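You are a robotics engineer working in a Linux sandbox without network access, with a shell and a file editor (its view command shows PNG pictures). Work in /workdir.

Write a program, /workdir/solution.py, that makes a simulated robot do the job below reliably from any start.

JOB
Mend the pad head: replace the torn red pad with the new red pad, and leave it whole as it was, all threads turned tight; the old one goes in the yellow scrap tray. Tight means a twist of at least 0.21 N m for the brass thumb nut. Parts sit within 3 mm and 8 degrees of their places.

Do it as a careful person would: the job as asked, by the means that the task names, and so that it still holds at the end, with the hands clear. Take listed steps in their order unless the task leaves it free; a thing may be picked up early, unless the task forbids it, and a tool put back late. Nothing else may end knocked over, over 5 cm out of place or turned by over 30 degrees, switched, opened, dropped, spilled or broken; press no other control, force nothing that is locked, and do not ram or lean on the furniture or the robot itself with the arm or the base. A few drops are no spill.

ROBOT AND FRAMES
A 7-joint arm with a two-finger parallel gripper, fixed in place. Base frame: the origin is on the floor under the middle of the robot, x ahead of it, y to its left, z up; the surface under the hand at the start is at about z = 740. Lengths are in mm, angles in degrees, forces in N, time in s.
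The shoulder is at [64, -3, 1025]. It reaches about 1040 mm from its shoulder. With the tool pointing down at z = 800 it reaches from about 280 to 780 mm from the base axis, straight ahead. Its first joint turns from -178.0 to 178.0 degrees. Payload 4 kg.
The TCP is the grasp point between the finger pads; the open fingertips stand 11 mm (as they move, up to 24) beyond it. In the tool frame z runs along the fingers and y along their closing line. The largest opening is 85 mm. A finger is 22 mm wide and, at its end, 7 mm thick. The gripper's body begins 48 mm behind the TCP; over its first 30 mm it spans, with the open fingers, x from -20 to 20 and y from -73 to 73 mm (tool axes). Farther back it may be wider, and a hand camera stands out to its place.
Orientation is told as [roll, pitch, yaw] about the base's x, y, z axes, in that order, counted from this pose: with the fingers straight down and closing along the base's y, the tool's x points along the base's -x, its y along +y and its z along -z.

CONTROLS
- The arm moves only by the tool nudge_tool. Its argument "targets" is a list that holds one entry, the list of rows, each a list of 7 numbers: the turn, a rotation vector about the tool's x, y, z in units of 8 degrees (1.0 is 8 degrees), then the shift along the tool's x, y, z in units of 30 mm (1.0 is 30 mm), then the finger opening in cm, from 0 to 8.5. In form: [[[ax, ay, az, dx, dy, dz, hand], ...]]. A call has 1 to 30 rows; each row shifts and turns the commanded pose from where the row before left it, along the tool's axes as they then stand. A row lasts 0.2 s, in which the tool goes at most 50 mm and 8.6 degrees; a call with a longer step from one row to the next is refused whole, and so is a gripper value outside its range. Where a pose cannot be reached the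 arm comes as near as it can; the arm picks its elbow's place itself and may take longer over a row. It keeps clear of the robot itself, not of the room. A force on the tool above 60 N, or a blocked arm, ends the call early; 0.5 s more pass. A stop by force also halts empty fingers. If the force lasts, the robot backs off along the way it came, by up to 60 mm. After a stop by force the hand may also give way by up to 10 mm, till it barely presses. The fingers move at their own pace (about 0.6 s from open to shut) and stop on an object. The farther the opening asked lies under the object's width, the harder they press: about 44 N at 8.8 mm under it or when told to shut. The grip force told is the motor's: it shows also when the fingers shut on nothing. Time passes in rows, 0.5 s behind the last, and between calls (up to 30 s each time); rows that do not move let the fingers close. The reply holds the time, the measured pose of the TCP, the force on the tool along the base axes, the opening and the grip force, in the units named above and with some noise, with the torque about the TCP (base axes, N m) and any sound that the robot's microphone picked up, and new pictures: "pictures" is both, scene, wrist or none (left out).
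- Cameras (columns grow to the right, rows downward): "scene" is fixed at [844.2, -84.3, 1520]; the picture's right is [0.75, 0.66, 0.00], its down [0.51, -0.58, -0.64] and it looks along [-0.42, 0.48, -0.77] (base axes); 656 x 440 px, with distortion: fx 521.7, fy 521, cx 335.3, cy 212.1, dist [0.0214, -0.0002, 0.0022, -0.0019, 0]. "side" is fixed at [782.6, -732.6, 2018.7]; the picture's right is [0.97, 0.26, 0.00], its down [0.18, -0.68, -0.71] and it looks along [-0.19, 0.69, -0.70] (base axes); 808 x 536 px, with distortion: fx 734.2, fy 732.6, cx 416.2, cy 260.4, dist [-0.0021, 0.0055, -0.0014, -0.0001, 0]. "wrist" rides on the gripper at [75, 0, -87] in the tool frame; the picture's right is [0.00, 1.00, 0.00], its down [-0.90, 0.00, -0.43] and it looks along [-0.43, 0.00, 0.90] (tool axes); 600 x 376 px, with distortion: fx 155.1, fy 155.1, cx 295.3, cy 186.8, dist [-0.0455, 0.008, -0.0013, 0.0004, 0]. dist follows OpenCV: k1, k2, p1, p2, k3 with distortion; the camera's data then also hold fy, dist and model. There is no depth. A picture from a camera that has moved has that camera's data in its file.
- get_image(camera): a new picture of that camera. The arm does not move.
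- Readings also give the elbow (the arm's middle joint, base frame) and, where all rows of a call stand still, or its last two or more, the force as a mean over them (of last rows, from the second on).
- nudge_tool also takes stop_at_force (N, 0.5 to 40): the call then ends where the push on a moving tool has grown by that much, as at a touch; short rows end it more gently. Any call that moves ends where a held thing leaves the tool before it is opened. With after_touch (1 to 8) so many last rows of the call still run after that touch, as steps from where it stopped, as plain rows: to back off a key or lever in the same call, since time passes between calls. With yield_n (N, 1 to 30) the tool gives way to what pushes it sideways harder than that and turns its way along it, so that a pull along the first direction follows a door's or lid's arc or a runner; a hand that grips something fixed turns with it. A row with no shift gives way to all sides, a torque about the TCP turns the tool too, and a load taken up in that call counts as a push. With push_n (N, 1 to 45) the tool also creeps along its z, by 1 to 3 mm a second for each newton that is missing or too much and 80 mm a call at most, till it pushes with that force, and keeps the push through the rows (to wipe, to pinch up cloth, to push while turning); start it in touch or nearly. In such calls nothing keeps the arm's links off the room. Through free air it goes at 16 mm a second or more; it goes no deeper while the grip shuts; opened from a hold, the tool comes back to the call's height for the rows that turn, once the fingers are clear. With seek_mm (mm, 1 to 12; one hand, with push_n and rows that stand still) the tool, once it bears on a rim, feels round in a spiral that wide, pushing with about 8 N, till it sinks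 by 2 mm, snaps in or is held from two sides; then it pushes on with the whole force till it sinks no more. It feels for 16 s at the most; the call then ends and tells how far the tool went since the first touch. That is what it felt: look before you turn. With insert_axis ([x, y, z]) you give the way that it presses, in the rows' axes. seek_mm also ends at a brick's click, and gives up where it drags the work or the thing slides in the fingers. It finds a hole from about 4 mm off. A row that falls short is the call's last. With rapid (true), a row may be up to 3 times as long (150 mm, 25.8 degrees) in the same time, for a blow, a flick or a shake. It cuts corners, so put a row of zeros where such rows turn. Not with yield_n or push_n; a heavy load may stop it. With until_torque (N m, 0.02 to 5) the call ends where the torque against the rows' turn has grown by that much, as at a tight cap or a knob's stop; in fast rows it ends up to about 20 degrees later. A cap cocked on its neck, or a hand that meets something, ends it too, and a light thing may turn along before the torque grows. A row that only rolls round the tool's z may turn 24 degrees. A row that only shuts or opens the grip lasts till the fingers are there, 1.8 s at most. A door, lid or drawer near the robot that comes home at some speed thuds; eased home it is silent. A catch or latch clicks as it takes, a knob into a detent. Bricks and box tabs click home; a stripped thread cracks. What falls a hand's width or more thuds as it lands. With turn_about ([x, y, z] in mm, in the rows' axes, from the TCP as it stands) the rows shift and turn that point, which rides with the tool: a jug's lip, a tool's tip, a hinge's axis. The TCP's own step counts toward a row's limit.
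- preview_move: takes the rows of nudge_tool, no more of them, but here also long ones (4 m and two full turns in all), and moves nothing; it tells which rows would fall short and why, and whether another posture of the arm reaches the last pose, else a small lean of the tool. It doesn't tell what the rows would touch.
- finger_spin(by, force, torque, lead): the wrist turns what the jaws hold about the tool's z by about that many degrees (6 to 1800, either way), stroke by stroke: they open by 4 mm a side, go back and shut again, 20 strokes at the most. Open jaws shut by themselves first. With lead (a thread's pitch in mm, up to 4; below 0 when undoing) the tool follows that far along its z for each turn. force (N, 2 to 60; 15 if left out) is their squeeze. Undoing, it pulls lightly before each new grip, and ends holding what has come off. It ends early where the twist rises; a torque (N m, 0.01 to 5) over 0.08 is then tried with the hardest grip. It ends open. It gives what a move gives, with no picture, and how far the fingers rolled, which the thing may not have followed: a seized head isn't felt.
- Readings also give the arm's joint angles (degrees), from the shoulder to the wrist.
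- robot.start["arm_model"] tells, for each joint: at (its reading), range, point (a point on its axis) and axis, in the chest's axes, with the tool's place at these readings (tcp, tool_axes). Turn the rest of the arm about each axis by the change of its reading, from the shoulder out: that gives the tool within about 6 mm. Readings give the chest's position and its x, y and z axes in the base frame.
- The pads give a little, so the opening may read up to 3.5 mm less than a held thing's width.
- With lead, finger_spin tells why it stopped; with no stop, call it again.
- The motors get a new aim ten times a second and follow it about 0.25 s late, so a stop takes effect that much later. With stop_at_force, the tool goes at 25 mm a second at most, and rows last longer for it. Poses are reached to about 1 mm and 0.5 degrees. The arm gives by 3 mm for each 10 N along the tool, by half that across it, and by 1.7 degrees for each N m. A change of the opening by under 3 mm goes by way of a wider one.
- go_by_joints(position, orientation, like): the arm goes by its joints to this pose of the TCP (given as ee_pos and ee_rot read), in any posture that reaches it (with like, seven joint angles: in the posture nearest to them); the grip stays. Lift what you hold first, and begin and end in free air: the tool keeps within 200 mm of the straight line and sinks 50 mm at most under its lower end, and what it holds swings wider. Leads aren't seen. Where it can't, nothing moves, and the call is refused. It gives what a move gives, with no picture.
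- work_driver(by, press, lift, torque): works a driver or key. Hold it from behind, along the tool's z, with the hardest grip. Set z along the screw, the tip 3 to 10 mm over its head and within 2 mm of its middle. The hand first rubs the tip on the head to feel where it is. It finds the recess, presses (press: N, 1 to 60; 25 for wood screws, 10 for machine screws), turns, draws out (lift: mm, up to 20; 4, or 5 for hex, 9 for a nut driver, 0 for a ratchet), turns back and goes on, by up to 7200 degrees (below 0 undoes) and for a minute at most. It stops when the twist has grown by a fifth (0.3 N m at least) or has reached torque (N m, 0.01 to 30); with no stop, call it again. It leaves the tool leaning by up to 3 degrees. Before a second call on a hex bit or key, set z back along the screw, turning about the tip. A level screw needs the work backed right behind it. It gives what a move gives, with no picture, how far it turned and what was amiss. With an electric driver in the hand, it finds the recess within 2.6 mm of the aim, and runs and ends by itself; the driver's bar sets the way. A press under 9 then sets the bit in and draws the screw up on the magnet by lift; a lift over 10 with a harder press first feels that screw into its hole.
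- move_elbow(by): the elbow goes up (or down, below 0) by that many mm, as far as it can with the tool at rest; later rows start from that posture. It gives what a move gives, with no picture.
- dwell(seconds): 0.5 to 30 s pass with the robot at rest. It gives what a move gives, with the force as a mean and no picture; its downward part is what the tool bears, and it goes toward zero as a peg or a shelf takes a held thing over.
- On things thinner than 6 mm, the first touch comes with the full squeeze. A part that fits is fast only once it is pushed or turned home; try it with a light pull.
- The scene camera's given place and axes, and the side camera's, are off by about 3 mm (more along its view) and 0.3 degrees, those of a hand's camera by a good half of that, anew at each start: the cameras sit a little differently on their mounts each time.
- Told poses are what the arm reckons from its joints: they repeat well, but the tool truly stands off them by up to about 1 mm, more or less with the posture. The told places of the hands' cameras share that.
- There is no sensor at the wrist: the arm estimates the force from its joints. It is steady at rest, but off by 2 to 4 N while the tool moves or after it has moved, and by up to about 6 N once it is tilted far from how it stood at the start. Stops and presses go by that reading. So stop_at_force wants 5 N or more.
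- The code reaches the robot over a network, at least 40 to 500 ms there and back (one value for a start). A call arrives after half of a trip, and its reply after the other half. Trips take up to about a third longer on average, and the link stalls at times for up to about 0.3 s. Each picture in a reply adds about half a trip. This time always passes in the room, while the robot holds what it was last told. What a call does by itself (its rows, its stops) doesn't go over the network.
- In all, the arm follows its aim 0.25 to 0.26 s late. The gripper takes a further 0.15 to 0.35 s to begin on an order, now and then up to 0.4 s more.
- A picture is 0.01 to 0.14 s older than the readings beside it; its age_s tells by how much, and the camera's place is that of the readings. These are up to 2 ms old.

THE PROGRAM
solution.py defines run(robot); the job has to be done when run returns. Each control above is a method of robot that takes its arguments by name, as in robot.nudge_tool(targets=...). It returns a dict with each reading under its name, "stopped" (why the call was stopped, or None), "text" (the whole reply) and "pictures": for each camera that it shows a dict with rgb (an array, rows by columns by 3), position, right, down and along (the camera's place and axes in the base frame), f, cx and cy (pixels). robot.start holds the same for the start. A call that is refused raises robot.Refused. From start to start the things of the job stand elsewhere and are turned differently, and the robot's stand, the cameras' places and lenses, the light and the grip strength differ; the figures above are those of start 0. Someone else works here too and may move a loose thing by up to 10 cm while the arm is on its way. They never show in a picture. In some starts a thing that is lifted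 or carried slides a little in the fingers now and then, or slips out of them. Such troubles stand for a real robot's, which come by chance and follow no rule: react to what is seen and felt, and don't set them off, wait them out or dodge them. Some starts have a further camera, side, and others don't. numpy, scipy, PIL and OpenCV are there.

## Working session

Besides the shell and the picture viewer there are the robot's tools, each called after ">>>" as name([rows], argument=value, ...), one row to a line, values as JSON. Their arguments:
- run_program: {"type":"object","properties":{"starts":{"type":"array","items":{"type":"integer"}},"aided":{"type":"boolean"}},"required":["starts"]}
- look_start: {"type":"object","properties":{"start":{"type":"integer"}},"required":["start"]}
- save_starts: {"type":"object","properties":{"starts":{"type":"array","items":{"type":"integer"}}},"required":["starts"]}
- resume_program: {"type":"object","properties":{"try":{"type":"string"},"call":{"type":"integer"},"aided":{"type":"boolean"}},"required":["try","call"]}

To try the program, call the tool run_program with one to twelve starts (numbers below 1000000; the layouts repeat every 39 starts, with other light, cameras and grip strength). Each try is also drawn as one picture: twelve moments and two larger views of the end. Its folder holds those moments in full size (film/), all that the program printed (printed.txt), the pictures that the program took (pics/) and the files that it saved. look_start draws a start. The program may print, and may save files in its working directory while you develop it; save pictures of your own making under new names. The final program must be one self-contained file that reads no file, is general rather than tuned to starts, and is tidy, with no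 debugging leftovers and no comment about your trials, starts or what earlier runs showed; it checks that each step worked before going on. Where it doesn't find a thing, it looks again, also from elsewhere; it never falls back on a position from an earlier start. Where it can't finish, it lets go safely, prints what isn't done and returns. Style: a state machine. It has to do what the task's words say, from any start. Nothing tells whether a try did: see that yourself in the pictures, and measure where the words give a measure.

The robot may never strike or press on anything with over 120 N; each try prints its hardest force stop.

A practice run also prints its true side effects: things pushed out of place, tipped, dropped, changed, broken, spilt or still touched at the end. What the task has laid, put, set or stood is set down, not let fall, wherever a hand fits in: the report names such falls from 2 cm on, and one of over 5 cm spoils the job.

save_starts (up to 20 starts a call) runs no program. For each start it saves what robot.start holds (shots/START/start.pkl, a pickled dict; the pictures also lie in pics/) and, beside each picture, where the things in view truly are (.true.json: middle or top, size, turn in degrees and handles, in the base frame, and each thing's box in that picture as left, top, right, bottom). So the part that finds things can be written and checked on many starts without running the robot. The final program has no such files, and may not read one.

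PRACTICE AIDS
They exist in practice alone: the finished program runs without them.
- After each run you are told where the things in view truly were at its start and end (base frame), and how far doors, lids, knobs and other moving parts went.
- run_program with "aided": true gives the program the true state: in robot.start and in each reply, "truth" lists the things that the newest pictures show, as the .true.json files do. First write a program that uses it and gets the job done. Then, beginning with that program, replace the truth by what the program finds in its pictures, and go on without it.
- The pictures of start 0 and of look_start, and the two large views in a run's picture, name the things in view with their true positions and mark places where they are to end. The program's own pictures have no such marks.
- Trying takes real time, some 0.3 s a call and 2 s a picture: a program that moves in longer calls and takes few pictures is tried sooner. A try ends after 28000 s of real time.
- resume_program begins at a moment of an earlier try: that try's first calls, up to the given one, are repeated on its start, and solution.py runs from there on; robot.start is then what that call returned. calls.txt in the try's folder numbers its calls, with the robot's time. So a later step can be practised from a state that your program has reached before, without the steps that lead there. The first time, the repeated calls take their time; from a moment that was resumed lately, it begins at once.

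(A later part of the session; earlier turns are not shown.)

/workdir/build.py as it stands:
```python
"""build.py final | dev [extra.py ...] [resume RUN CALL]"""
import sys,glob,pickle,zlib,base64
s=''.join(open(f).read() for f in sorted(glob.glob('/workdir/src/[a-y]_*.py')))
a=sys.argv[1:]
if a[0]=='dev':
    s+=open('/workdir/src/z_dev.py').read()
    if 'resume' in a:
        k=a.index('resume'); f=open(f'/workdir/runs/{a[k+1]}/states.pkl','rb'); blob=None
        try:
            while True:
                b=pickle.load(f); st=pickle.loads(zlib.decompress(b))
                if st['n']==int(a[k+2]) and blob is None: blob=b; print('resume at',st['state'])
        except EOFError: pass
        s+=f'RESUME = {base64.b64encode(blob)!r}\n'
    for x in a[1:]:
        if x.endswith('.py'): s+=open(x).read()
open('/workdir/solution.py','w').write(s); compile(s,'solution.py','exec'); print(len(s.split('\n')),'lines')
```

```bash
cd /workdir && cat src/f_job.py src/z_dev.py
```

```text
# ---------------------------------------------------------------- the job

# How far an edge fit may shift and turn a pose.
FLAT, TUMBLED, IN_HAND = (5, 5, 0, 0, 0, 10), (5, 5, 4, 8, 8, 10), (4, 1, 3, 2, 8, 4)
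CAMERA_ERROR = (2, 2, 3, 0.17, 0.17, 0.17)

STROKE, LOOSE_JAWS, TIGHT_TWIST = 286.0, 39.0, 0.38

State = enum.Enum("State", "POSTURE SURVEY MEASURE PLAN NEXT FIND_TORN LOCATE PICK UNSCREW LIFT PARK "
                           "SCRAP FIT SCREW TIGHTEN CHECK RECOVER GIVE_UP RETREAT END")


class Job:
    """The state machine: each state is the method of its name, which gives the next state.

    `moves` lists what is left to do, each entry a part and the state that puts it down.
    """

    MOST_TRIES = 12

    def __init__(self, robot):
        self.robot = robot
        self.arm = Arm(robot)
        self.eyes = Eyes(self.arm)
        self.bench = Bench(self.arm)
        self.tray = self.cover = self.plate = self.new_pad = self.torn_pad = None
        self.nuts, self.pads, self.moves = [], [], None
        self.tries, self.regrips, self.true_hold, self.trouble = 0, 0, False, None

    @property
    def part(self):
        return self.moves[0][0]

    @property
    def destination(self):
        return self.moves[0][1]

    def run(self, state=State.POSTURE):
        while state is not State.END:
            try:
                state = getattr(self, state.name.lower())()
            except (Setback, self.robot.Refused) as trouble:
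                self.trouble = str(trouble)
                self.tries += 1
                state = {State.GIVE_UP: State.RETREAT, State.RETREAT: State.END}.get(
                    state, State.RECOVER if self.tries < self.MOST_TRIES else State.GIVE_UP)
        self.report()

    def report(self):
        goals = {State.PARK: "taken off", State.SCRAP: "put in the tray", State.FIT: "fitted"}
        if self.moves is None:
            print(f"Not done: nothing was taken apart, because {self.trouble}.")
        elif self.moves:
            print(f"Stopped, because {self.trouble}. Not done:",
                  "; ".join(f"{part.name} not {goals[goal]}" for part, goal in self.moves))
        else:
            print("Done: the new pad is in, both nuts are tight, the cover is on, the torn pad is in the tray.")

    # ------------------------------------------------------------ shared steps

    def travel(self, goal, opening=None):
        self.arm.opening = opening or self.arm.opening
        self.arm.follow(self.bench.route(goal))

    def look(self, target, *offsets, height=112):
        """Wrist views of a place; each offset is along and across the hand, and its turn from the head's."""
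        if not self.arm.load:
            self.arm.opening = 85
        views = []
        for offset in offsets:
            with contextlib.suppress(OutOfReach):
                self.travel(self.bench.viewpoint(target, height, *offset))
            views.append(self.eyes.wrist())
        return views

    def look_closely(self, pose):
        """Four near views of a part; they differ from try to try."""
        turn = (0, 0, -110, -40, -160)[self.tries % 5]
        return self.look(pose[:3, 3], (10, 0, turn - 80), (115, 0, turn), (60, -70, turn), (0, 0, turn),
                         height=105 + np.clip(pose[2, 3] - self.bench.table, 0, 50) / 2)

    def review(self, views):
        """Finds those loose things again that are seen not to lie where they were."""
        for thing in self.bench.others(self.part):
            if (thing is self.tray or thing.shape.grips) and self.bench.lies_flat(thing.pose):
                finder = self.bench.finder(thing.shape, views, thing)
                before = finder.quality(thing.pose)
                if before < (0.7 if thing is self.tray else -0.1):
                    pose = finder.search(spots_round(thing.pose[:3, 3], 220))
                    if finder.quality(pose) > max(before + 0.2, 0.4):
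                        thing.pose = thing.twin_near(pose, thing.pose)

    def locate_tray(self):
        tray = self.tray
        views = self.eyes.fixed() + self.look(tray.pose[:3, 3], (40, -70), (110, 0))
        self.review(views)
        tray.pose = self.bench.finder(TRAY, views, tray).polish(tray.pose[None])

    def likely_places(self, part):
        """Where a part was last known, then whatever looks most like it in ever wider views."""
        yield part.pose
        for centre, radius in ((part.pose[:3, 3], 200), (self.bench.head.pose[:3, 3], 600)):
            views = self.look(centre, (50 - radius / 2, -80), (50 + radius / 3, -20), height=220)
            views += self.eyes.fixed()
            self.review(views)
            finder, spots = self.bench.finder(part.shape, views, part), self.bench.table_spots(centre, radius)
            for _ in range(2):
                if not len(spots):
                    break
                guess = max((finder.search(spots, tumbled) for tumbled in (False, True)), key=finder.quality)
                spots = spots[np.linalg.norm(spots - guess[:2, 3], axis=1) > 110]
                yield guess

    def pinpoint(self, part, views, near):
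        """The pose of a part that lies near the given one, and how well its edges and colours bear that out."""
        bench = self.bench
        finder = bench.finder(part.shape, views, part)
        pivot = frame(z=part.height / 2)
        lookalikes = [thing for thing in bench.others(part) if thing.is_round and part.is_round]

        def fitted(guess):
            pose, support, _ = fit_edges(part.shape, views, guess, TUMBLED)
            flat = bench.lies_flat(pose)
            if flat:
                pose, support, _ = fit_edges(part.shape, views, levelled(pose, bench.table), FLAT, spans=(3, 1.5))
            mistaken = any(thing.gap_to([(pose @ pivot)[:3, 3]]) < 3 for thing in lookalikes)
            if mistaken or tilt_of(pose) > part.shape.steepest:
                return 0.0, pose, 0.0
            sunk = max(bench.table - 2 - place(pose, np.vstack(part.shape.bodies))[:, 2].min(), 0)
            likelihood = 0.05 * (flat - sunk - tilt_of(pose) / 180)
            return support + 0.5 * finder.quality(pose) + likelihood, pose, support

        def best():
            return max(fits, key=lambda fit: fit[0])

        def further_guesses():
            for rest, yaw in itertools.product(part.shape.rests[1:2], range(0, 360, 30)):
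                yield frame(*(best()[1] @ pivot)[:3, 3], yaw, rest) @ inverse(pivot)
            for share in (-0.2, 0.2, -0.1, 0.1):
                yield best()[1] @ frame(x=share * finder.size)
            for step in finder.random.normal(size=(24, 6)) * (10, 10, 4, 4, 2, 5):
                yield shifted(levelled(near), (0, 0, min(part.seat[2, 3] + 4 - near[2, 3], 0))) @ motion(step)
            for step in finder.random.normal(size=(16, 6)) * TUMBLED:
                yield best()[1] @ pivot @ motion(step) @ inverse(pivot)

        spots = spots_round(near[:3, 3], 50 + finder.size / 2, 5)
        found = [finder.search(spots, tumbled, yaw_of(near) + np.array([-spread, spread]))
                 for tumbled, spread in ((False, 180), (True, 180), (True, 180), (True, 12), (True, 12))]
        spins = [frame(yaw=spin) for spin in (range(0, 90, 22) if part.shape is PAD else (0,))]
        fits = [fitted(guess) for guess in [near, part.seat] + [pose @ spin for pose in found for spin in spins]]
        if 180 in part.shape.rests:
            fits += [fitted(part.upturned(fit[1])) for fit in fits]
        for guess in further_guesses():
            if best()[2] > 0.92:
                break
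            fits.append(fitted(guess))
        score, pose, _ = best()
        if part.shape is COVER and (pose @ pivot)[2, 3] < bench.table + PLATE_TOP:
            lid = shell(LID * (0.94, 0.85, 1), 4)
            pose = max((pose, part.upturned(pose)), key=lambda way_up: dimmest(views, place(way_up, lid)))
        return part.twin_near(pose, part.pose), score

    def check_hold(self):
        """Looks at the held part, if it shows its top, and notes how it lies if it has slid in the fingers."""
        arm, part = self.arm, self.arm.load
        if max(tilt_of(arm.hold), tilt_of(part.pose)) > 60:
            return
        view = self.eyes.wrist(hide_load=False)
        pose, support, _ = fit_edges(part.shape, [view], part.pose, IN_HAND, spans=(3, 2, 1.5))
        if support < 0.6:
            guess = Finder(part.shape, [view], [], self.bench.table).polish(part.pose[None], True)
            fits = [fit_edges(part.shape, [view], start, IN_HAND, spans=(10, 6, 4, 2.5, 1.5))
                    for start in (part.pose, guess)]
            pose, support = max([(pose, support + 0.1)] + fits, key=lambda fit: fit[1])[:2]
        points = np.vstack([np.zeros((1, 3)), match_edges(view, part.shape, part.pose, 1)[0]])
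        before, after = place(part.pose, points), place(pose, points)
        pixels = np.percentile(np.linalg.norm(view.project(after) - view.project(before), axis=1), 70)
        if support > 0.35 and pixels > 1 and np.linalg.norm(after - before, axis=1).max() > part.shape.blur:
            arm.hold, self.true_hold = inverse(arm.pose) @ pose, False

    def take(self, part, grip):
        """Closes the fingers on a part and makes sure that they have it."""
        arm = self.arm
        arm.set_fingers(grip.width - grip.squeeze)
        if arm.reply["grip_force"] < 3 or not -4 < arm.width - grip.width < 3:
            raise Setback(f"the fingers didn't close on the {part.name}")

    def let_go(self):
        arm, part = self.arm, self.part
        arm.load = None
        arm.set_fingers(max(arm.width, arm.opening) + 14)
        arm.move(arm.aim @ part.standoff(arm.aim), 12)

    def draw_up(self, height):
        """Raises the held part gently, and lets it go if it sticks."""
        if self.arm.feel(raised(self.arm.aim, height), 13, 3):
            self.arm.move(raised(self.arm.aim, -1))
            self.let_go()
            raise Setback(f"the {self.part.name} is stuck")

    def set_down(self, pose):
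        """Lowers the held part till it bears, and lets it go. Tells whether it bore where expected."""
        arm = self.arm
        goal = pose @ inverse(arm.hold)
        arm.move(raised(goal, 22))
        if not (arm.feel(raised(goal, 5)) or arm.feel(raised(goal, -15), 6, 1.5)):
            raise Setback(f"nothing bears the {self.part.name}")
        as_expected = abs(arm.pose[2, 3] - goal[2, 3]) < 3
        self.let_go()
        return as_expected

    def must_regrip(self):
        """Whether the held part has to be put by and taken up more squarely first."""
        exacting = self.destination is State.FIT and self.regrips < 6
        return tilt_of(self.arm.hold) > 25 or (exacting and not self.true_hold)

    def is_in_tray(self, part):
        middle = place(inverse(self.tray.pose) @ part.pose, [(0, 0, part.height / 2)])[0]
        return bool((np.abs(middle) < (55, 40, 34)).all())

    def is_threaded(self, part):
        offset = step_between(part.seat, part.pose)
        return (part.shape is NUT and tilt_of(part.pose) < 20 and np.hypot(*offset[:2]) < 3
                and offset[2] < THREAD_START - PLATE_TOP + 2.5)

    def wound(self, nut, roll):
        """The hand's pose on a nut that sits on its stud, with the last joint at the given angle."""
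        pose = raised(nut.seat, nut.pose[2, 3] - nut.seat[2, 3]) @ grasp_offset(NUT.grips[0])
        return pose @ frame(yaw=roll - self.arm.roll_at(pose))

    def finish_move(self):
        self.moves.pop(0)
        return State.NEXT

    # ------------------------------------------------------------ getting to know the bench

    def posture(self):
        """Brings an arm that stands with its shoulder turned backward into its usual posture."""
        arm = self.arm
        if arm.reply["joint angles"][1] < 0:
            swing = arm.swing(arm.pose)
            pose = frame(*arm.shoulder[:2], self.bench.table + 380, swing) @ frame(360, yaw=-90)
            arm.move(shifted(arm.aim, (pose - arm.aim)[:3, 3]))
            arm.read(self.robot.go_by_joints(position=pose[:3, 3].tolist(), orientation=[0, 0, yaw_of(pose)],
                                             like=[swing, 10, 0, 80, 0, 90, 90]))
            arm.aim = arm.pose
        return State.SURVEY

    def survey(self):
        arm, bench = self.arm, self.bench
        bench.things.clear()
        views = [self.eyes.wrist()] + self.eyes.fixed()

        def find(name, shape, spots, least, **options):
            finder = bench.finder(shape, views)
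            pose = finder.search(spots, **options)
            if finder.quality(pose) < least:
                raise Setback(f"the {name} isn't seen")
            return bench.add(name, shape, pose)

        head = bench.head = find("pad head", HEAD, spots_round(arm.shoulder, 900), 0.15)
        head.pose = head.twin_near(head.pose, frame(yaw=arm.swing(head.pose) - 90))
        centre, facing = head.pose[:3, 3], yaw_of(head.pose)
        offsets = sorted([(-220, -100), (130, -100)], key=lambda o: distance(head.pose @ frame(*o), arm.pose))
        views += self.look(centre, *offsets, height=230 + 15 * self.tries)
        self.tray = find("scrap tray", TRAY, spots_round(centre, 550), 0.4)
        leaflet = find("leaflet", LEAFLET, spots_round(centre, 550), -1, yaws=(facing - 60, facing + 60))
        leaflet.pose = fit_edges(LEAFLET, views, leaflet.pose, (15, 15, 0, 0, 0, 4), spans=(16, 12, 8, 5, 3))[0]
        if bench.finder(LEAFLET, views, leaflet).quality(leaflet.pose) < 0.5:
            bench.things.remove(leaflet)
        self.new_pad = find("new pad", PAD, spots_round(centre, 600), 0.15)
        bench.map_free_room(views)
        return State.MEASURE

    def measure(self):
        """Finds the head's height by touching a nut, then its place and the wrist camera's own
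        error from views with the hand turned both ways."""
        arm, bench, head = self.arm, self.bench, self.bench.head
        views = self.look(head.pose[:3, 3], (130, 0), (-85, 0))
        head.pose = fit_edges(HEAD, views, head.pose, (8, 8, 4, 0, 0, 3), spans=(12, 9, 6, 4, 2))[0]
        touch = head.pose @ frame(STUDS[0], 0, PLATE_TOP + 16 + finger_reach(10))
        self.travel(raised(touch, 30), 10)
        arm.settle(raised(touch, 12), 1)
        if not arm.feel(raised(touch, -10), 6, 1.2) or abs(arm.pose[2, 3] - touch[2, 3]) > 8:
            raise Setback("the nut isn't felt where it is seen")
        arm.follow([arm.aim])
        bench.set_table(head.pose[2, 3] + arm.pose[2, 3] - touch[2, 3])
        head.pose = levelled(head.pose, bench.table)
        arm.move(raised(touch, 30))
        views += self.look(head.pose[:3, 3], (0, 0), (0, -75),
                           (0, 75, 180), (-85, 0, 180), (0, 0, 180), (130, 0, 180), height=98)
        fits = [fit_edges(HEAD, views, head.pose @ frame(x, y), (4, 4, 0, 0, 0, 2), CAMERA_ERROR,
                          spans=(12, 9, 7, 5, 3, 2, 1.5)) for x, y in spots_round(np.zeros(2), 4, 4)]
< truncated lines 296-386 >
...eturn State.LIFT

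    def unscrew(self):
        """Undoes a nut stroke by stroke, till it follows a light pull."""
        arm, nut, grip = self.arm, self.part, NUT.grips[0]
        goal = self.wound(nut, -STROKE / 2)
        self.travel(raised(goal, 28), LOOSE_JAWS + 6)
        arm.trim()
        if arm.feel(raised(goal, 2)):
            raise Setback("the fingers met something at the nut")
        arm.settle(goal)
        self.take(nut, grip)
        for _ in range(14):
            arm.stroke(grip.width - grip.squeeze, STROKE, LEAD * STROKE / 360)
            rest, height = arm.aim, arm.pose[2, 3]
            nut.pose = arm.pose @ inverse(grasp_offset(grip))
            if nut.pose[2, 3] > self.bench.table + THREAD_START - 2:
                arm.move(raised(rest, 3))
                if arm.pose[2, 3] > height + 1.4:
                    arm.load, arm.hold = nut, inverse(grasp_offset(grip))
                    self.true_hold = False
                    return State.LIFT
                arm.move(rest)
            arm.stroke(LOOSE_JAWS, -STROKE)
        raise Setback("the nut doesn't come off")

    def lift(self):
        self.draw_up(self.part.shape.entry + 14)
        self.check_hold()
        return State.PARK if self.must_regrip() else self.destination

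    # ------------------------------------------------------------ putting a part down

    def park(self):
        """Puts the held part by on the table, for later or to take it up better."""
        arm, bench, part = self.arm, self.bench, self.part
        for _ in range(3):
            spot = part.spot = bench.find_spot(part, arm.hold)
            self.travel(raised(spot @ inverse(arm.hold), 48))
            self.check_hold()
            self.review([self.eyes.wrist()] + self.eyes.fixed())
            if (bench.gap(place(spot, part.skin)) > 18
                    and bench.hand_gap(raised(spot @ inverse(arm.hold), 5), arm.width + 14) > 3):
                break
        else:
            raise Setback(f"there is no free place for the {part.name}")
        if not self.set_down(spot):
            raise Setback(f"the {part.name} didn't come to rest as expected")
        on_edge = 30 < tilt_of(spot) < 80
        if tilt_of(spot) < 80:
            part.pose = levelled(part.pose, bench.table)
            if self.destination is State.PARK and not on_edge:
                return self.finish_move()
        self.regrips += 1
        if self.regrips > 12:
            raise Setback(f"the {part.name} can't be taken up squarely")
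        return State.LOCATE if on_edge else State.PICK

    def scrap(self):
        """Sets the torn pad down in the tray, after a last look at the tray from right above."""
        arm, bench, part, tray = self.arm, self.bench, self.part, self.tray
        self.review([self.eyes.wrist()] + self.eyes.fixed())
        for _ in range(3):
            pose = bench.find_tray_place(tray, part, arm.hold)
            self.travel(raised(pose @ inverse(arm.hold), 44))
            if bench.finder(TRAY, [self.eyes.wrist()], tray).quality(tray.pose) > 0.7:
                break
            self.locate_tray()
        else:
            raise Setback("the scrap tray isn't where it was")
        self.set_down(pose)
        finder = bench.finder(PAD, self.look(pose[:3, 3], (0, 0), (90, 0)), part)
        part.pose = finder.polish(levelled(pose, bench.table + TRAY_FLOOR)[None], True)
        if finder.quality(part.pose) < 0.15 or not self.is_in_tray(part):
            raise Setback("the torn pad isn't seen in the tray")
        return self.finish_move()

    def fit(self):
        """Lowers the held part into its place, feeling round for it if it bears on the rim."""
        arm, part = self.arm, self.part
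        seat = raised(part.seat, THREAD_START - PLATE_TOP) if part.shape is NUT else part.seat
        goal = seat @ inverse(arm.hold)
        entry = part.shape.entry
        self.travel(raised(goal, 44 if part in (self.plate, self.cover) else 20))
        self.check_hold()
        if self.must_regrip():
            return State.PARK
        goal = seat @ inverse(arm.hold)
        arm.trim()
        arm.settle(raised(goal, arm.pose[2, 3] - goal[2, 3] - 3), 1)
        hanging = arm.reply["ft_force"][2]

        def is_home():
            arm.follow([arm.aim])
            return arm.pose[2, 3] - goal[2, 3] < 1.4

        touched = arm.feel(raised(goal, entry + 8))
        for _ in range(2):
            for height in (7, 5, 3.5, 2.5, 2, 1.5):
                if touched or arm.reply["ft_force"][2] > hanging + 7:
                    raise Setback(f"the {part.name} met something over its place")
                arm.move(raised(goal, entry + height))
                if arm.trim() and height < 4:
                    break
            arm.feel(raised(goal, entry - 3), 5, 0.8) or arm.feel(raised(goal, -3), 6, 1.2)
            if not is_home():
                arm.follow([arm.aim] * 3, push_n=8, seek_mm=3)
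            if is_home():
                break
            self.draw_up(goal[2, 3] + entry + 8 - arm.aim[2, 3])
        else:
            raise Setback(f"the {part.name} doesn't go into its place")
        if part.shape is NUT:
            return State.SCREW
        self.let_go()
        return State.CHECK

    def screw(self):
        """Spins the nut down most of its thread, with a grip that would slip before it does harm."""
        arm, nut, grip = self.arm, self.part, NUT.grips[0]
        arm.load = None
        arm.set_fingers(LOOSE_JAWS)
        travel = THREAD_START - PLATE_TOP
        nut.pose = raised(nut.seat, travel)
        arm.stroke(LOOSE_JAWS, STROKE / 2 - arm.roll_at(arm.aim))
        arm.settle(self.wound(nut, STROKE / 2), 3)
        sink = LEAD * STROKE / 360
        for count in range(int(travel / sink) - 1):
            push = 1.5 if count == 0 else 0.0
            if push:
                self.take(nut, grip)
                arm.move(raised(arm.aim, -push))
            arm.stroke(grip.width - 5.5, -STROKE, -sink)
            arm.stroke(LOOSE_JAWS, STROKE, push)
            nut.pose = raised(nut.pose, -sink)
        return State.TIGHTEN

    def tighten(self):
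        arm, nut = self.arm, self.part
        arm.stroke(LOOSE_JAWS, 60 - arm.roll_at(arm.aim))
        for _ in range(4):
            nut.pose = raised(nut.seat, 1.5)
            arm.settle(self.wound(nut, arm.roll_at(arm.aim)), 3)
            arm.read(self.robot.finger_spin(by=720, force=20, torque=TIGHT_TWIST, lead=LEAD))
            arm.aim, arm.opening = arm.pose, arm.width
            tight = "torque asked" in arm.reply["text"]
            if tight:
                break
        nut.pose = nut.seat
        arm.move(raised(arm.aim, 30), 12)
        if not tight:
            raise Setback("the nut doesn't get tight")
        return State.CHECK

    def check(self):
        """Sees from three sides whether the part sits in its place."""
        part = self.part
        pose, support, _ = fit_edges(part.shape, self.look_closely(part.seat), part.seat, (2, 2, 2, 2, 2, 2),
                                     spans=(4, 2.5, 1.5))
        if support < 0.4 or not part.is_seated(pose):
            raise Setback(f"the {part.name} doesn't sit in its place")
        part.pose, part.spot = part.seat, None
        return self.finish_move()

    # ------------------------------------------------------------ trouble, and the end

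    def recover(self):
        """Backs off; then puts a held part by, looks for a lost one, or surveys from another side."""
        arm, bench = self.arm, self.bench
        if arm.load:
            self.draw_up(25)
            self.check_hold()
            return State.PARK
        arm.set_fingers(arm.width + 20)
        arm.feel(arm.aim @ frame(z=np.clip(bench.table + 110 - arm.aim[2, 3], 0, 30)), 16)
        if self.moves is not None:
            return State.LOCATE
        swing = bearing(self.eyes.middle(bench.table) - arm.shoulder) + 8 * self.tries * (-1) ** self.tries
        self.travel(frame(*arm.shoulder[:2], bench.table + 300, swing) @ frame(420, yaw=-90))
        return State.SURVEY if self.tries < 5 else State.GIVE_UP

    def give_up(self):
        """Sets down whatever is held, on a free place if there is one."""
        arm = self.arm
        if arm.load:
            try:
                self.travel(raised(self.bench.find_spot(arm.load, arm.hold) @ inverse(arm.hold), 30))
            finally:
                arm.feel(raised(arm.aim, self.bench.table - arm.aim[2, 3]), 6, 2)
                self.let_go()
        return State.RETREAT

    def retreat(self):
        arm = self.arm
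        arm.feel(raised(arm.aim, 20), 16)
        if self.moves is not None:
            self.travel(self.bench.viewpoint(self.bench.head.pose[:3, 3], 250, 0, -150), 85)
        return State.END


def run(robot):
    Job(robot).run()


# ================= development logging (not part of the final file)
import pickle, time, traceback, base64, zlib
np.set_printoptions(precision=2, suppress=True, linewidth=250)
_LOG = []
_QUIET = []
def log(*a):
    with open('log.txt', 'a') as f: print(*a, file=f)
def six(p): return np.r_[p[:3, 3], Rotation.from_matrix(p[:3, :3]).as_euler('ZYX', degrees=True)]
_STD = ('time_s','ee_pos','ee_rot','ft_force','wrist_torque','width','grip_force','joint angles','elbow','chest position','chest axes','mean force','truth')
class Spy:
    def __init__(s, robot, n=0): s.r = robot; s.start = robot.start; s.Refused = robot.Refused; s.n = n; s.truth = []; s.last = []
    def __getattr__(s, name):
        def call(**kw):
            try: rep = getattr(s.r, name)(**kw)
            except Exception as e:
                s.n += 1; log(f'  #{s.n} {name} REFUSED {e}'); raise
            s.n += 1
            ex = ' | '.join(l for l in rep['text'].split('\n') if not l.startswith('joints allow') and l.split(':')[0] not in _STD)[:260]
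            k = {a: b for a, b in kw.items() if a != 'targets'}
            if 'ee_pos' in rep:
                j = rep['joint angles']
                log(f"  #{s.n} {name[:5]}{len(kw['targets'][0]) if 'targets' in kw else ''} {k or ''} t{rep['time_s']} p{rep['ee_pos']} r{rep['ee_rot']} F{rep.get('mean force', rep['ft_force'])} Tz{rep['wrist_torque'][2]} w{rep['width']} g{rep['grip_force']} j3 {j[2]} j7 {j[6]} e{rep['elbow'][2]:.0f} {ex}")
            else: log(f'  #{s.n} {name} {k}')
            for t in rep.get('truth') or []:
                line = f"{t['name']} {t.get('centre', t.get('top'))} yaw {t.get('yaw')} tilt {t.get('tilt')} z {t.get('foot_top_z')}"
                s.last = rep['truth']
                if line not in s.truth: s.truth.append(line); log('      T', line)
            return rep
        return call
_fit = fit_edges
def fit_edges(shape, views, pose, *a, **k):
    out = _fit(shape, views, pose, *a, **k)
    if _QUIET: return out
    name = [n for n, v in globals().items() if v is shape][0]
    log(f'    fit {name} n{len(views)} sup {out[1]:.2f} step {step_between(pose, out[0])} -> {six(out[0])}' + (f' cam {step_between(np.eye(4), out[2])}' if len(a) > 1 else ''))
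    return out
_q = Finder.quality
def _quality(s, pose):
    if _QUIET: return _q(s, pose)
    q = _q(s, pose); log(f'    quality {[n for n, v in globals().items() if v is s.shape][0]} {q:.2f} {six(pose)}'); return q
Finder.quality = _quality
_bg = Bench.best_grasp
def _best(s, part, *a):
    g = _bg(s, part, *a); log(f'    grasp w{g.grip.width} {g.grip.tips} tilt {tilt_of(g.offset):.0f} {six(g.offset)} open {g.opening}'); return g
Bench.best_grasp = _best
_ch = Job.check_hold
def _check(s):
    h = s.arm.hold; _ch(s)
    if s.arm.hold is not h: log(f'    SLID {s.part.name} {step_between(h, s.arm.hold)}')
Job.check_hold = _check
_SHAPES = dict(PAD=PAD, NUT=NUT, PLATE=PLATE, COVER=COVER, HEAD=HEAD, TRAY=TRAY, LEAFLET=LEAFLET,FIXTURE=FIXTURE)
def _dump(job, state):
    things = job.bench.things
    def enc(v):
        if isinstance(v, Thing): return ('T', things.index(v)) if v in things else None
        if isinstance(v, State): return ('S', v.name)
        if isinstance(v, Shape): return ('H', [n for n, x in _SHAPES.items() if x is v][0])
        if isinstance(v, (list, tuple)): return ('L', [enc(x) for x in v])
        return v
    def d(o): return {k: enc(v) for k, v in vars(o).items() if k not in ('robot', 'arm', 'eyes', 'bench', 'reply')}
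    return dict(state=state, n=job.robot.n, job=d(job), arm=d(job.arm), eyes=d(job.eyes), bench=d(job.bench), things=[d(t) for t in things])
def _load(robot, s):
    things = [Thing.__new__(Thing) for _ in s['things']]
    def dec(v):
        if isinstance(v, tuple): return {'T': lambda x: things[x], 'S': lambda x: State[x], 'H': lambda x: _SHAPES[x], 'L': lambda x: [dec(y) for y in x]}[v[0]](v[1])
        return v
    def mk(o, d): vars(o).update({k: dec(v) for k, v in d.items()}); return o
    for t, d in zip(things, s['things']): mk(t, d)
    job, arm, eyes, bench = (mk(c.__new__(c), s[k]) for c, k in ((Job, 'job'), (Arm, 'arm'), (Eyes, 'eyes'), (Bench, 'bench')))
    job.robot = arm.robot = robot; job.arm = eyes.arm = bench.arm = arm; job.eyes = eyes; job.bench = bench; arm.read(robot.start)
    return job
_vi = View.__init__
def _view_init(s, picture, gains): _vi(s, picture, gains); s.source = ({k: v for k, v in picture.items()}, gains)
View.__init__ = _view_init
def _pack(v): return dict(picture=v.source[0], gains=v.source[1], camera=v.camera, hidden=v.hidden)
_pp = Job.pinpoint
def _pinpoint(s, part, views, near):
    _QUIET.append(1); t = time.process_time()
    try: pose, support = _pp(s, part, views, near)
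    finally: _QUIET.clear()
    log(f'    pinpoint {part.name} sup {support:.2f} {six(pose)} tilt {tilt_of(pose):.0f} cpu {time.process_time() - t:.1f}')
    with open(f'pin{s.robot.n:04d}.pkl', 'wb') as fh:
        fh.write(zlib.compress(pickle.dumps(dict(views=[_pack(v) for v in views], near=near, state=_dump(s, 'LOCATE'), truth=s.robot.last, pose=pose, support=support)), 1))
    return pose, support
Job.pinpoint = _pinpoint
def _wrap(name):
    f = getattr(Job, name.lower())
    def g(s):
        part = s.part.name if s.moves else ''
        log(f"== {name} {part} call {s.robot.n} t {s.arm.reply['time_s']} cpu {time.process_time():.0f}")
        with open('states.pkl', 'ab') as fh: pickle.dump(zlib.compress(pickle.dumps(_dump(s, name))), fh)
        if STOP_AT and STOP_AT(s, name): return State.END
        try: return f(s)
        except (Setback, s.robot.Refused) as e:
            log(f'!! {name}: {e}'); _LOG.append(f'{name}#{s.robot.n}'); raise
    setattr(Job, name.lower(), g)
for _s in State:
    if _s is not State.END: _wrap(_s.name)
RESUME = None
STOP_AT = None
def run(robot):
    try:
        if RESUME:
            s = pickle.loads(zlib.decompress(base64.b64decode(RESUME))); _load(Spy(robot, s['n']), s).run(State[s['state']])
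        else: Job(Spy(robot)).run()
    except Exception:
        log(traceback.format_exc()); print(traceback.format_exc()[-700:])
    print(' '.join(_LOG)[:300])
```

```bash
cd /workdir && sed -n 292,390p src/f_job.py
```

```text
        views += self.look(head.pose[:3, 3], (0, 0), (0, -75),
                           (0, 75, 180), (-85, 0, 180), (0, 0, 180), (130, 0, 180), height=98)
        fits = [fit_edges(HEAD, views, head.pose @ frame(x, y), (4, 4, 0, 0, 0, 2), CAMERA_ERROR,
                          spans=(12, 9, 7, 5, 3, 2, 1.5)) for x, y in spots_round(np.zeros(2), 4, 4)]
        head.pose, support, correction = max(fits, key=lambda fit: fit[1])
        if support < 0.6:
            raise Setback("the pad head doesn't look as it should")
        self.eyes.correction = correction
        return State.PLAN

    def plan(self):
        bench, head = self.bench, self.bench.head.pose
        self.cover = bench.add("dust cover", COVER, head @ frame(z=PLATE_TOP))
        self.plate = bench.add("clamp plate", PLATE, head @ frame(z=PLATE_SEAT))
        self.nuts = [bench.add("thumb nut", NUT, head @ frame(x, 0, PLATE_TOP)) for x in STUDS]
        self.pads = [bench.add("pad", PAD, head @ frame(x, 0, PAD_SEAT)) for x in POCKETS]
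        bench.head.shape = FIXTURE
        self.torn_pad = self.pads[0]
        self.torn_pad.name = "torn pad"
        for part in (self.plate, self.cover, *self.nuts):
            part.spot = bench.find_spot(part, inverse(grasp_offset(part.shape.grips[0])))
        layers = [self.cover, *self.nuts, self.plate]
        self.moves = ([(part, State.PARK) for part in layers] + [(self.torn_pad, State.SCRAP)]
                      + [(part, State.FIT) for part in [self.new_pad] + layers[::-1]])
        return State.NEXT

    def next(self):
        self.tries = self.regrips = 0
        if not self.moves:
            return State.RETREAT
        return {self.torn_pad: State.FIND_TORN, self.new_pad: State.LOCATE}.get(self.part, State.PICK)

    def find_torn(self):
        """Sees which pocket of the open head holds the red pad."""
        views = self.look(self.bench.head.pose[:3, 3], (60, 0))
        seats = np.array([pad.seat for pad in self.pads])
        redness = Finder(PAD, views, [], self.bench.table).rate(seats)
        for pad, seat in zip(self.pads, seats[np.argsort(-redness)]):
            pad.pose = pad.seat = seat
        self.new_pad.seat = self.torn_pad.seat
        self.locate_tray()
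        return State.PICK

    def locate(self):
        """Looks closely wherever the part may be, till it is seen beyond doubt; else takes the best sighting."""
        part, sightings = self.part, []
        for guess in self.likely_places(part):
            pose, score = self.pinpoint(part, self.look_closely(guess), guess)
            if score > 0.65 and np.linalg.norm((pose - guess)[:2, 3]) > 45:
                pose, score = self.pinpoint(part, self.look_closely(pose), pose)
            sightings.append((score, pose))
            if score > 0.8:
                break
        score, pose = max(sightings, key=lambda sighting: sighting[0])
        if score < 0.6:
            self.tries += 2
            raise Setback(f"the {part.name} isn't seen")
        part.pose = pose
        if part.is_round and self.tray.gap_to(place(pose, part.skin)) < 15:
            self.locate_tray()
        return self.finish_move() if self.destination is State.SCRAP and self.is_in_tray(part) else State.PICK

    # ------------------------------------------------------------ taking a part up

    def pick(self):
        arm, bench, part = self.arm, self.bench, self.part
        if self.is_threaded(part):
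            return State.UNSCREW
        if part is self.plate and abs(part.pose[2, 1]) > 0.76:
            part.pose = part.stood_up()  # It leans on something; the closing fingers will stand it up.
        grasp = bench.best_grasp(part, max(self.tries - 2 * bench.lies_flat(part.pose), 0))
        standoff = part.standoff(part.pose @ grasp.offset)
        self.travel(part.pose @ grasp.offset @ standoff, grasp.opening)
        if not part.is_seated(part.pose) and tilt_of(part.pose) < 60:
            pose, support, _ = fit_edges(part.shape, [self.eyes.wrist()], part.pose, FLAT)
            if support < 0.45 or distance(pose, part.pose) > 6:
                raise Setback(f"the {part.name} isn't where it was")
            part.pose = pose
        goal = part.pose @ grasp.offset
        arm.trim()
        arm.settle(goal @ standoff @ frame(z=-6), 1)
        if arm.feel(goal @ frame(z=2)):
            raise Setback(f"the fingers met something at the {part.name}")
        arm.follow([arm.aim])
        arm.trim()
        arm.move(goal)
        self.take(part, grasp.grip)
        flat = bench.lies_flat(part.pose)
        if flat:
            part.pose = fit_edges(part.shape, [self.eyes.wrist()], part.pose, FLAT, spans=(3, 2, 1.5))[0]
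        if part.is_round:
            part.pose = part.twin_near(part.pose, arm.pose)
        arm.load, arm.hold = part, inverse(arm.pose) @ part.pose
        self.true_hold = flat and grasp.grip is part.shape.grips[0] and np.linalg.norm(grasp.offset[:2, 3]) < 1
        return State.LIFT

    def unscrew(self):
        """Undoes a nut stroke by stroke, till it follows a light pull."""
        arm, nut, grip = self.arm, self.part, NUT.grips[0]
```

```bash
cd /workdir && python3 build.py final && awk 'length>120' solution.py | head; wc -l solution.py; cat dev/pins.py dev/tale.sh dev/ed.py; sed -n 1,80p dev/lib.py
```

```text
1597 lines
1596 solution.py
exec(open('/workdir/dev/lib.py').read())
import zlib
SH=dict(PAD=PAD,NUT=NUT,PLATE=PLATE,COVER=COVER,HEAD=HEAD,TRAY=TRAY,LEAFLET=LEAFLET,FIXTURE=FIXTURE)
NAMES={'thumb nut':'brass thumb nut','torn pad':'torn red pad','new pad':'new red pad','clamp plate':'clamp plate','dust cover':'dust cover'}
class R: pass
def case(f,views=True):
    d=pickle.loads(zlib.decompress(open(f,'rb').read())); s=d['state']; i=int(f.split('start')[1].split('/')[0])
    r=R(); r.start=load(i%39)[0]; r.Refused=KeyError; j=Job(r); b=j.bench
    j.arm.reply=dict(j.arm.reply); j.arm.reply['joint angles']=[0]*6+[90]
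    for t in s['things']:
        th=b.add(t['name'],SH[t['shape'][1]],t['pose']); th.seat,th.spot=t['seat'],t['spot']
    b.table,b.room,b.head=s['bench']['table'],s['bench']['room'],b.things[0]; j.tray=b.things[1]; b.head.shape=FIXTURE
    part=b.things[s['job']['moves'][1][0][1][0][1]]; j.moves=[(part,State[s['job']['moves'][1][0][1][1][1]])]
    V=[]
    for p in d['views'] if views else []:
        v=View(p['picture'],p['gains']); v.camera=p['camera']; v.hidden=p['hidden']; v.classes[v.hidden>0]=UNSEEN; V.append(v)
    T=[t for t in d['truth'] if t['name']==NAMES[part.name]]
    if part.shape is NUT:
        o=[t for t in b.things if t.shape is NUT and t is not part][0]; T=[t for t in T if np.linalg.norm(o.pose[:2,3]-t['centre'][:2])>12]
    c=R(); c.job,c.bench,c.part,c.views,c.near,c.truth,c.pose,c.support=j,b,part,V,d['near'],T[0] if T else None,d['pose'],d['support']
    c.tag=f.split('runs/')[1].replace('_start','/').replace('/pin','#')[:-4]
    return c
def err(c,pose):
    if not c.truth: return 999,0
    return np.linalg.norm(place(pose,[(0,0,c.part.height/2)])[0]-c.truth['centre']),tilt_of(pose)-c.truth['tilt']
def uvz(c): return place(inverse(c.bench.head.pose),[c.truth['centre']])[0].round().astype(int).tolist() if c.truth else None
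def files(pat):
    out=[];last=None
    for f in sorted(glob.glob(f'/workdir/runs/{pat}/pin*.pkl')):
        c=case(f,False); k=(c.tag.split('#')[0],c.part.name,str(c.truth and c.truth['centre']),round(np.linalg.norm((c.near-c.pose)[:2,3])/90))
        if k!=last: out.append(f)
        last=k
    return out
def path(tag,batch='010'):
    s,n=tag.split('#'); return f'/workdir/runs/{batch}_start{s}/pin{int(n):04d}.pkl'
def tiles(c,pose=None,size=125,mm=45,classes=False,which=None):
    out=[]
    for k,v in enumerate(c.views):
        if which and k not in which: continue
        ctr=np.array(c.truth["centre"]) if pose is None else pose[:3,3]; d=((ctr-v.camera[:3,3])@v.camera[:3,2]); z=np.clip(size/(155*mm/d),.3,9)
        out.append(crop(draw(v,[] if pose is None else [(c.part.shape,pose)],z,classes),v.project(ctr)*z,size).copy())
    cv2.putText(out[0],c.tag,(3,14),0,.5,(0,255,255),1); return out
#!/bin/bash
# tale.sh RUN NAME : states, grasps, closings and the true pose at each state change
awk -v name="T $2" '
index($0,name){t=$0}
/^== (PICK|LIFT|PARK|LOCATE|NEXT|FIT|CHECK)/{ if(t!=""){print t; t=""}; print $0 }
/^!!|pinpoint|grasp|SLID|stopped/{print}
/nudge2 /{ if($0 !~ / g0\.[0-9] / && !held){print; held=1} }
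/ g0\.[0-9] /{held=0}' /workdir/runs/$1/log.txt | sed 's/ j3 .* e1[0-9]*//; s/the force on the tool changed.*/touch/' | cut -c1-150
def sub(f,a,b,n=1):
    s=open(f).read(); assert s.count(a)>=1,(f,a); open(f,'w').write(s.replace(a,b) if n==0 else s.replace(a,b,n))
def between(f,a,b,new):
    s=open(f).read(); i=s.index(a); j=s.index(b,i); open(f,'w').write(s[:i]+new+s[j:])
A,B,C,D,E,F,Z=['/workdir/src/'+x for x in ('a_geometry.py','b_shapes.py','c_vision.py','d_arm.py','e_bench.py','f_job.py','z_dev.py')]
import sys,glob,time,pickle,json
sys.path.insert(0,'/workdir/dev')
from cam import load
for _f in sorted(glob.glob('/workdir/src/[a-y]_*.py')): exec(compile(open(_f).read(),_f,'exec'))
np.set_printoptions(precision=2,suppress=True,linewidth=200)
_G={}
def gains(s,cam='wrist'):
    if (s,cam) not in _G: _G[s,cam]=white_balance(load(s)[0]['pictures'][cam]['rgb'])
    return _G[s,cam]
def pv(run,name,cam='wrist'):
    p=pickle.load(open(f'/workdir/runs/{run}/{name}.pkl','rb')); v=View(p,gains(int(run.split('start')[1]),cam)); v.pic=p
    v.hand=np.eye(4); v.hand[:3,3]=p['tcp']; v.hand[:3,:3]=p['R'] if p['R'][2,2]>0 else p['R']@np.diag([-1,1,-1])
    v.truth={}
    for t in p['truth'] or []: v.truth.setdefault(t['name'],[]).append(t)
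    if cam=='wrist' and 'finger_blocks' in globals():
        for b in hand_blocks(p['width'])[:7]: v.hide(place(v.hand,b))
    return v
def tpose(t):
    if 'top' in t: return frame(t['top'][0],t['top'][1],740,t['yaw'])
    return frame(t['centre'][0],t['centre'][1],t['foot_top_z'][0],t['yaw'])
PAL=np.array([[0,110,0],[0,0,255],[0,220,255],[255,80,0],[230,230,230],[60,90,130],[0,0,0]],np.uint8)
def draw(v,items,k=1,classes=False,edges=True):
    im=PAL[v.classes] if classes else np.clip(v.rgb[...,::-1],0,255).astype(np.uint8)
    im=cv2.resize(im,None,fx=k,fy=k,interpolation=cv2.INTER_CUBIC).copy()
    for shape,pose in items:
        if edges and shape.outlines:
            pts,n,e,ok=match_edges(v,shape,pose,1.5)
            for q,o in zip((v.project(place(pose,pts))+.5)*k-.5,ok): cv2.circle(im,tuple(np.round(q*8).astype(int).tolist()),8,(255,0,255) if o else (255,255,0),-1,cv2.LINE_AA,3)
        else:
            for p in shape.patches:
                cv2.polylines(im,[cv2.convexHull(np.round(((v.project(place(pose,p.points))+.5)*k-.5)*8).astype(np.int32))],True,(255,0,255),1,cv2.LINE_AA,3)
    return im
def crop(im,c,r):
    c=np.round(c).astype(int); B=cv2.copyMakeBorder(im,2*r,2*r,2*r,2*r,0); c=np.clip(c,-r,np.array(im.shape[1::-1])+r); return B[c[1]+r:c[1]+3*r,c[0]+r:c[0]+3*r]
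def sheet(ims,cols,out='/workdir/pics/z.jpg'):
    h=max(i.shape[0] for i in ims); w=max(i.shape[1] for i in ims)
    ims=[cv2.copyMakeBorder(i,0,h-i.shape[0],0,w-i.shape[1],0) for i in ims]
    while len(ims)%cols: ims.append(ims[0]*0)
    cv2.imwrite(out,np.vstack([np.hstack(ims[k:k+cols]) for k in range(0,len(ims),cols)]))
```

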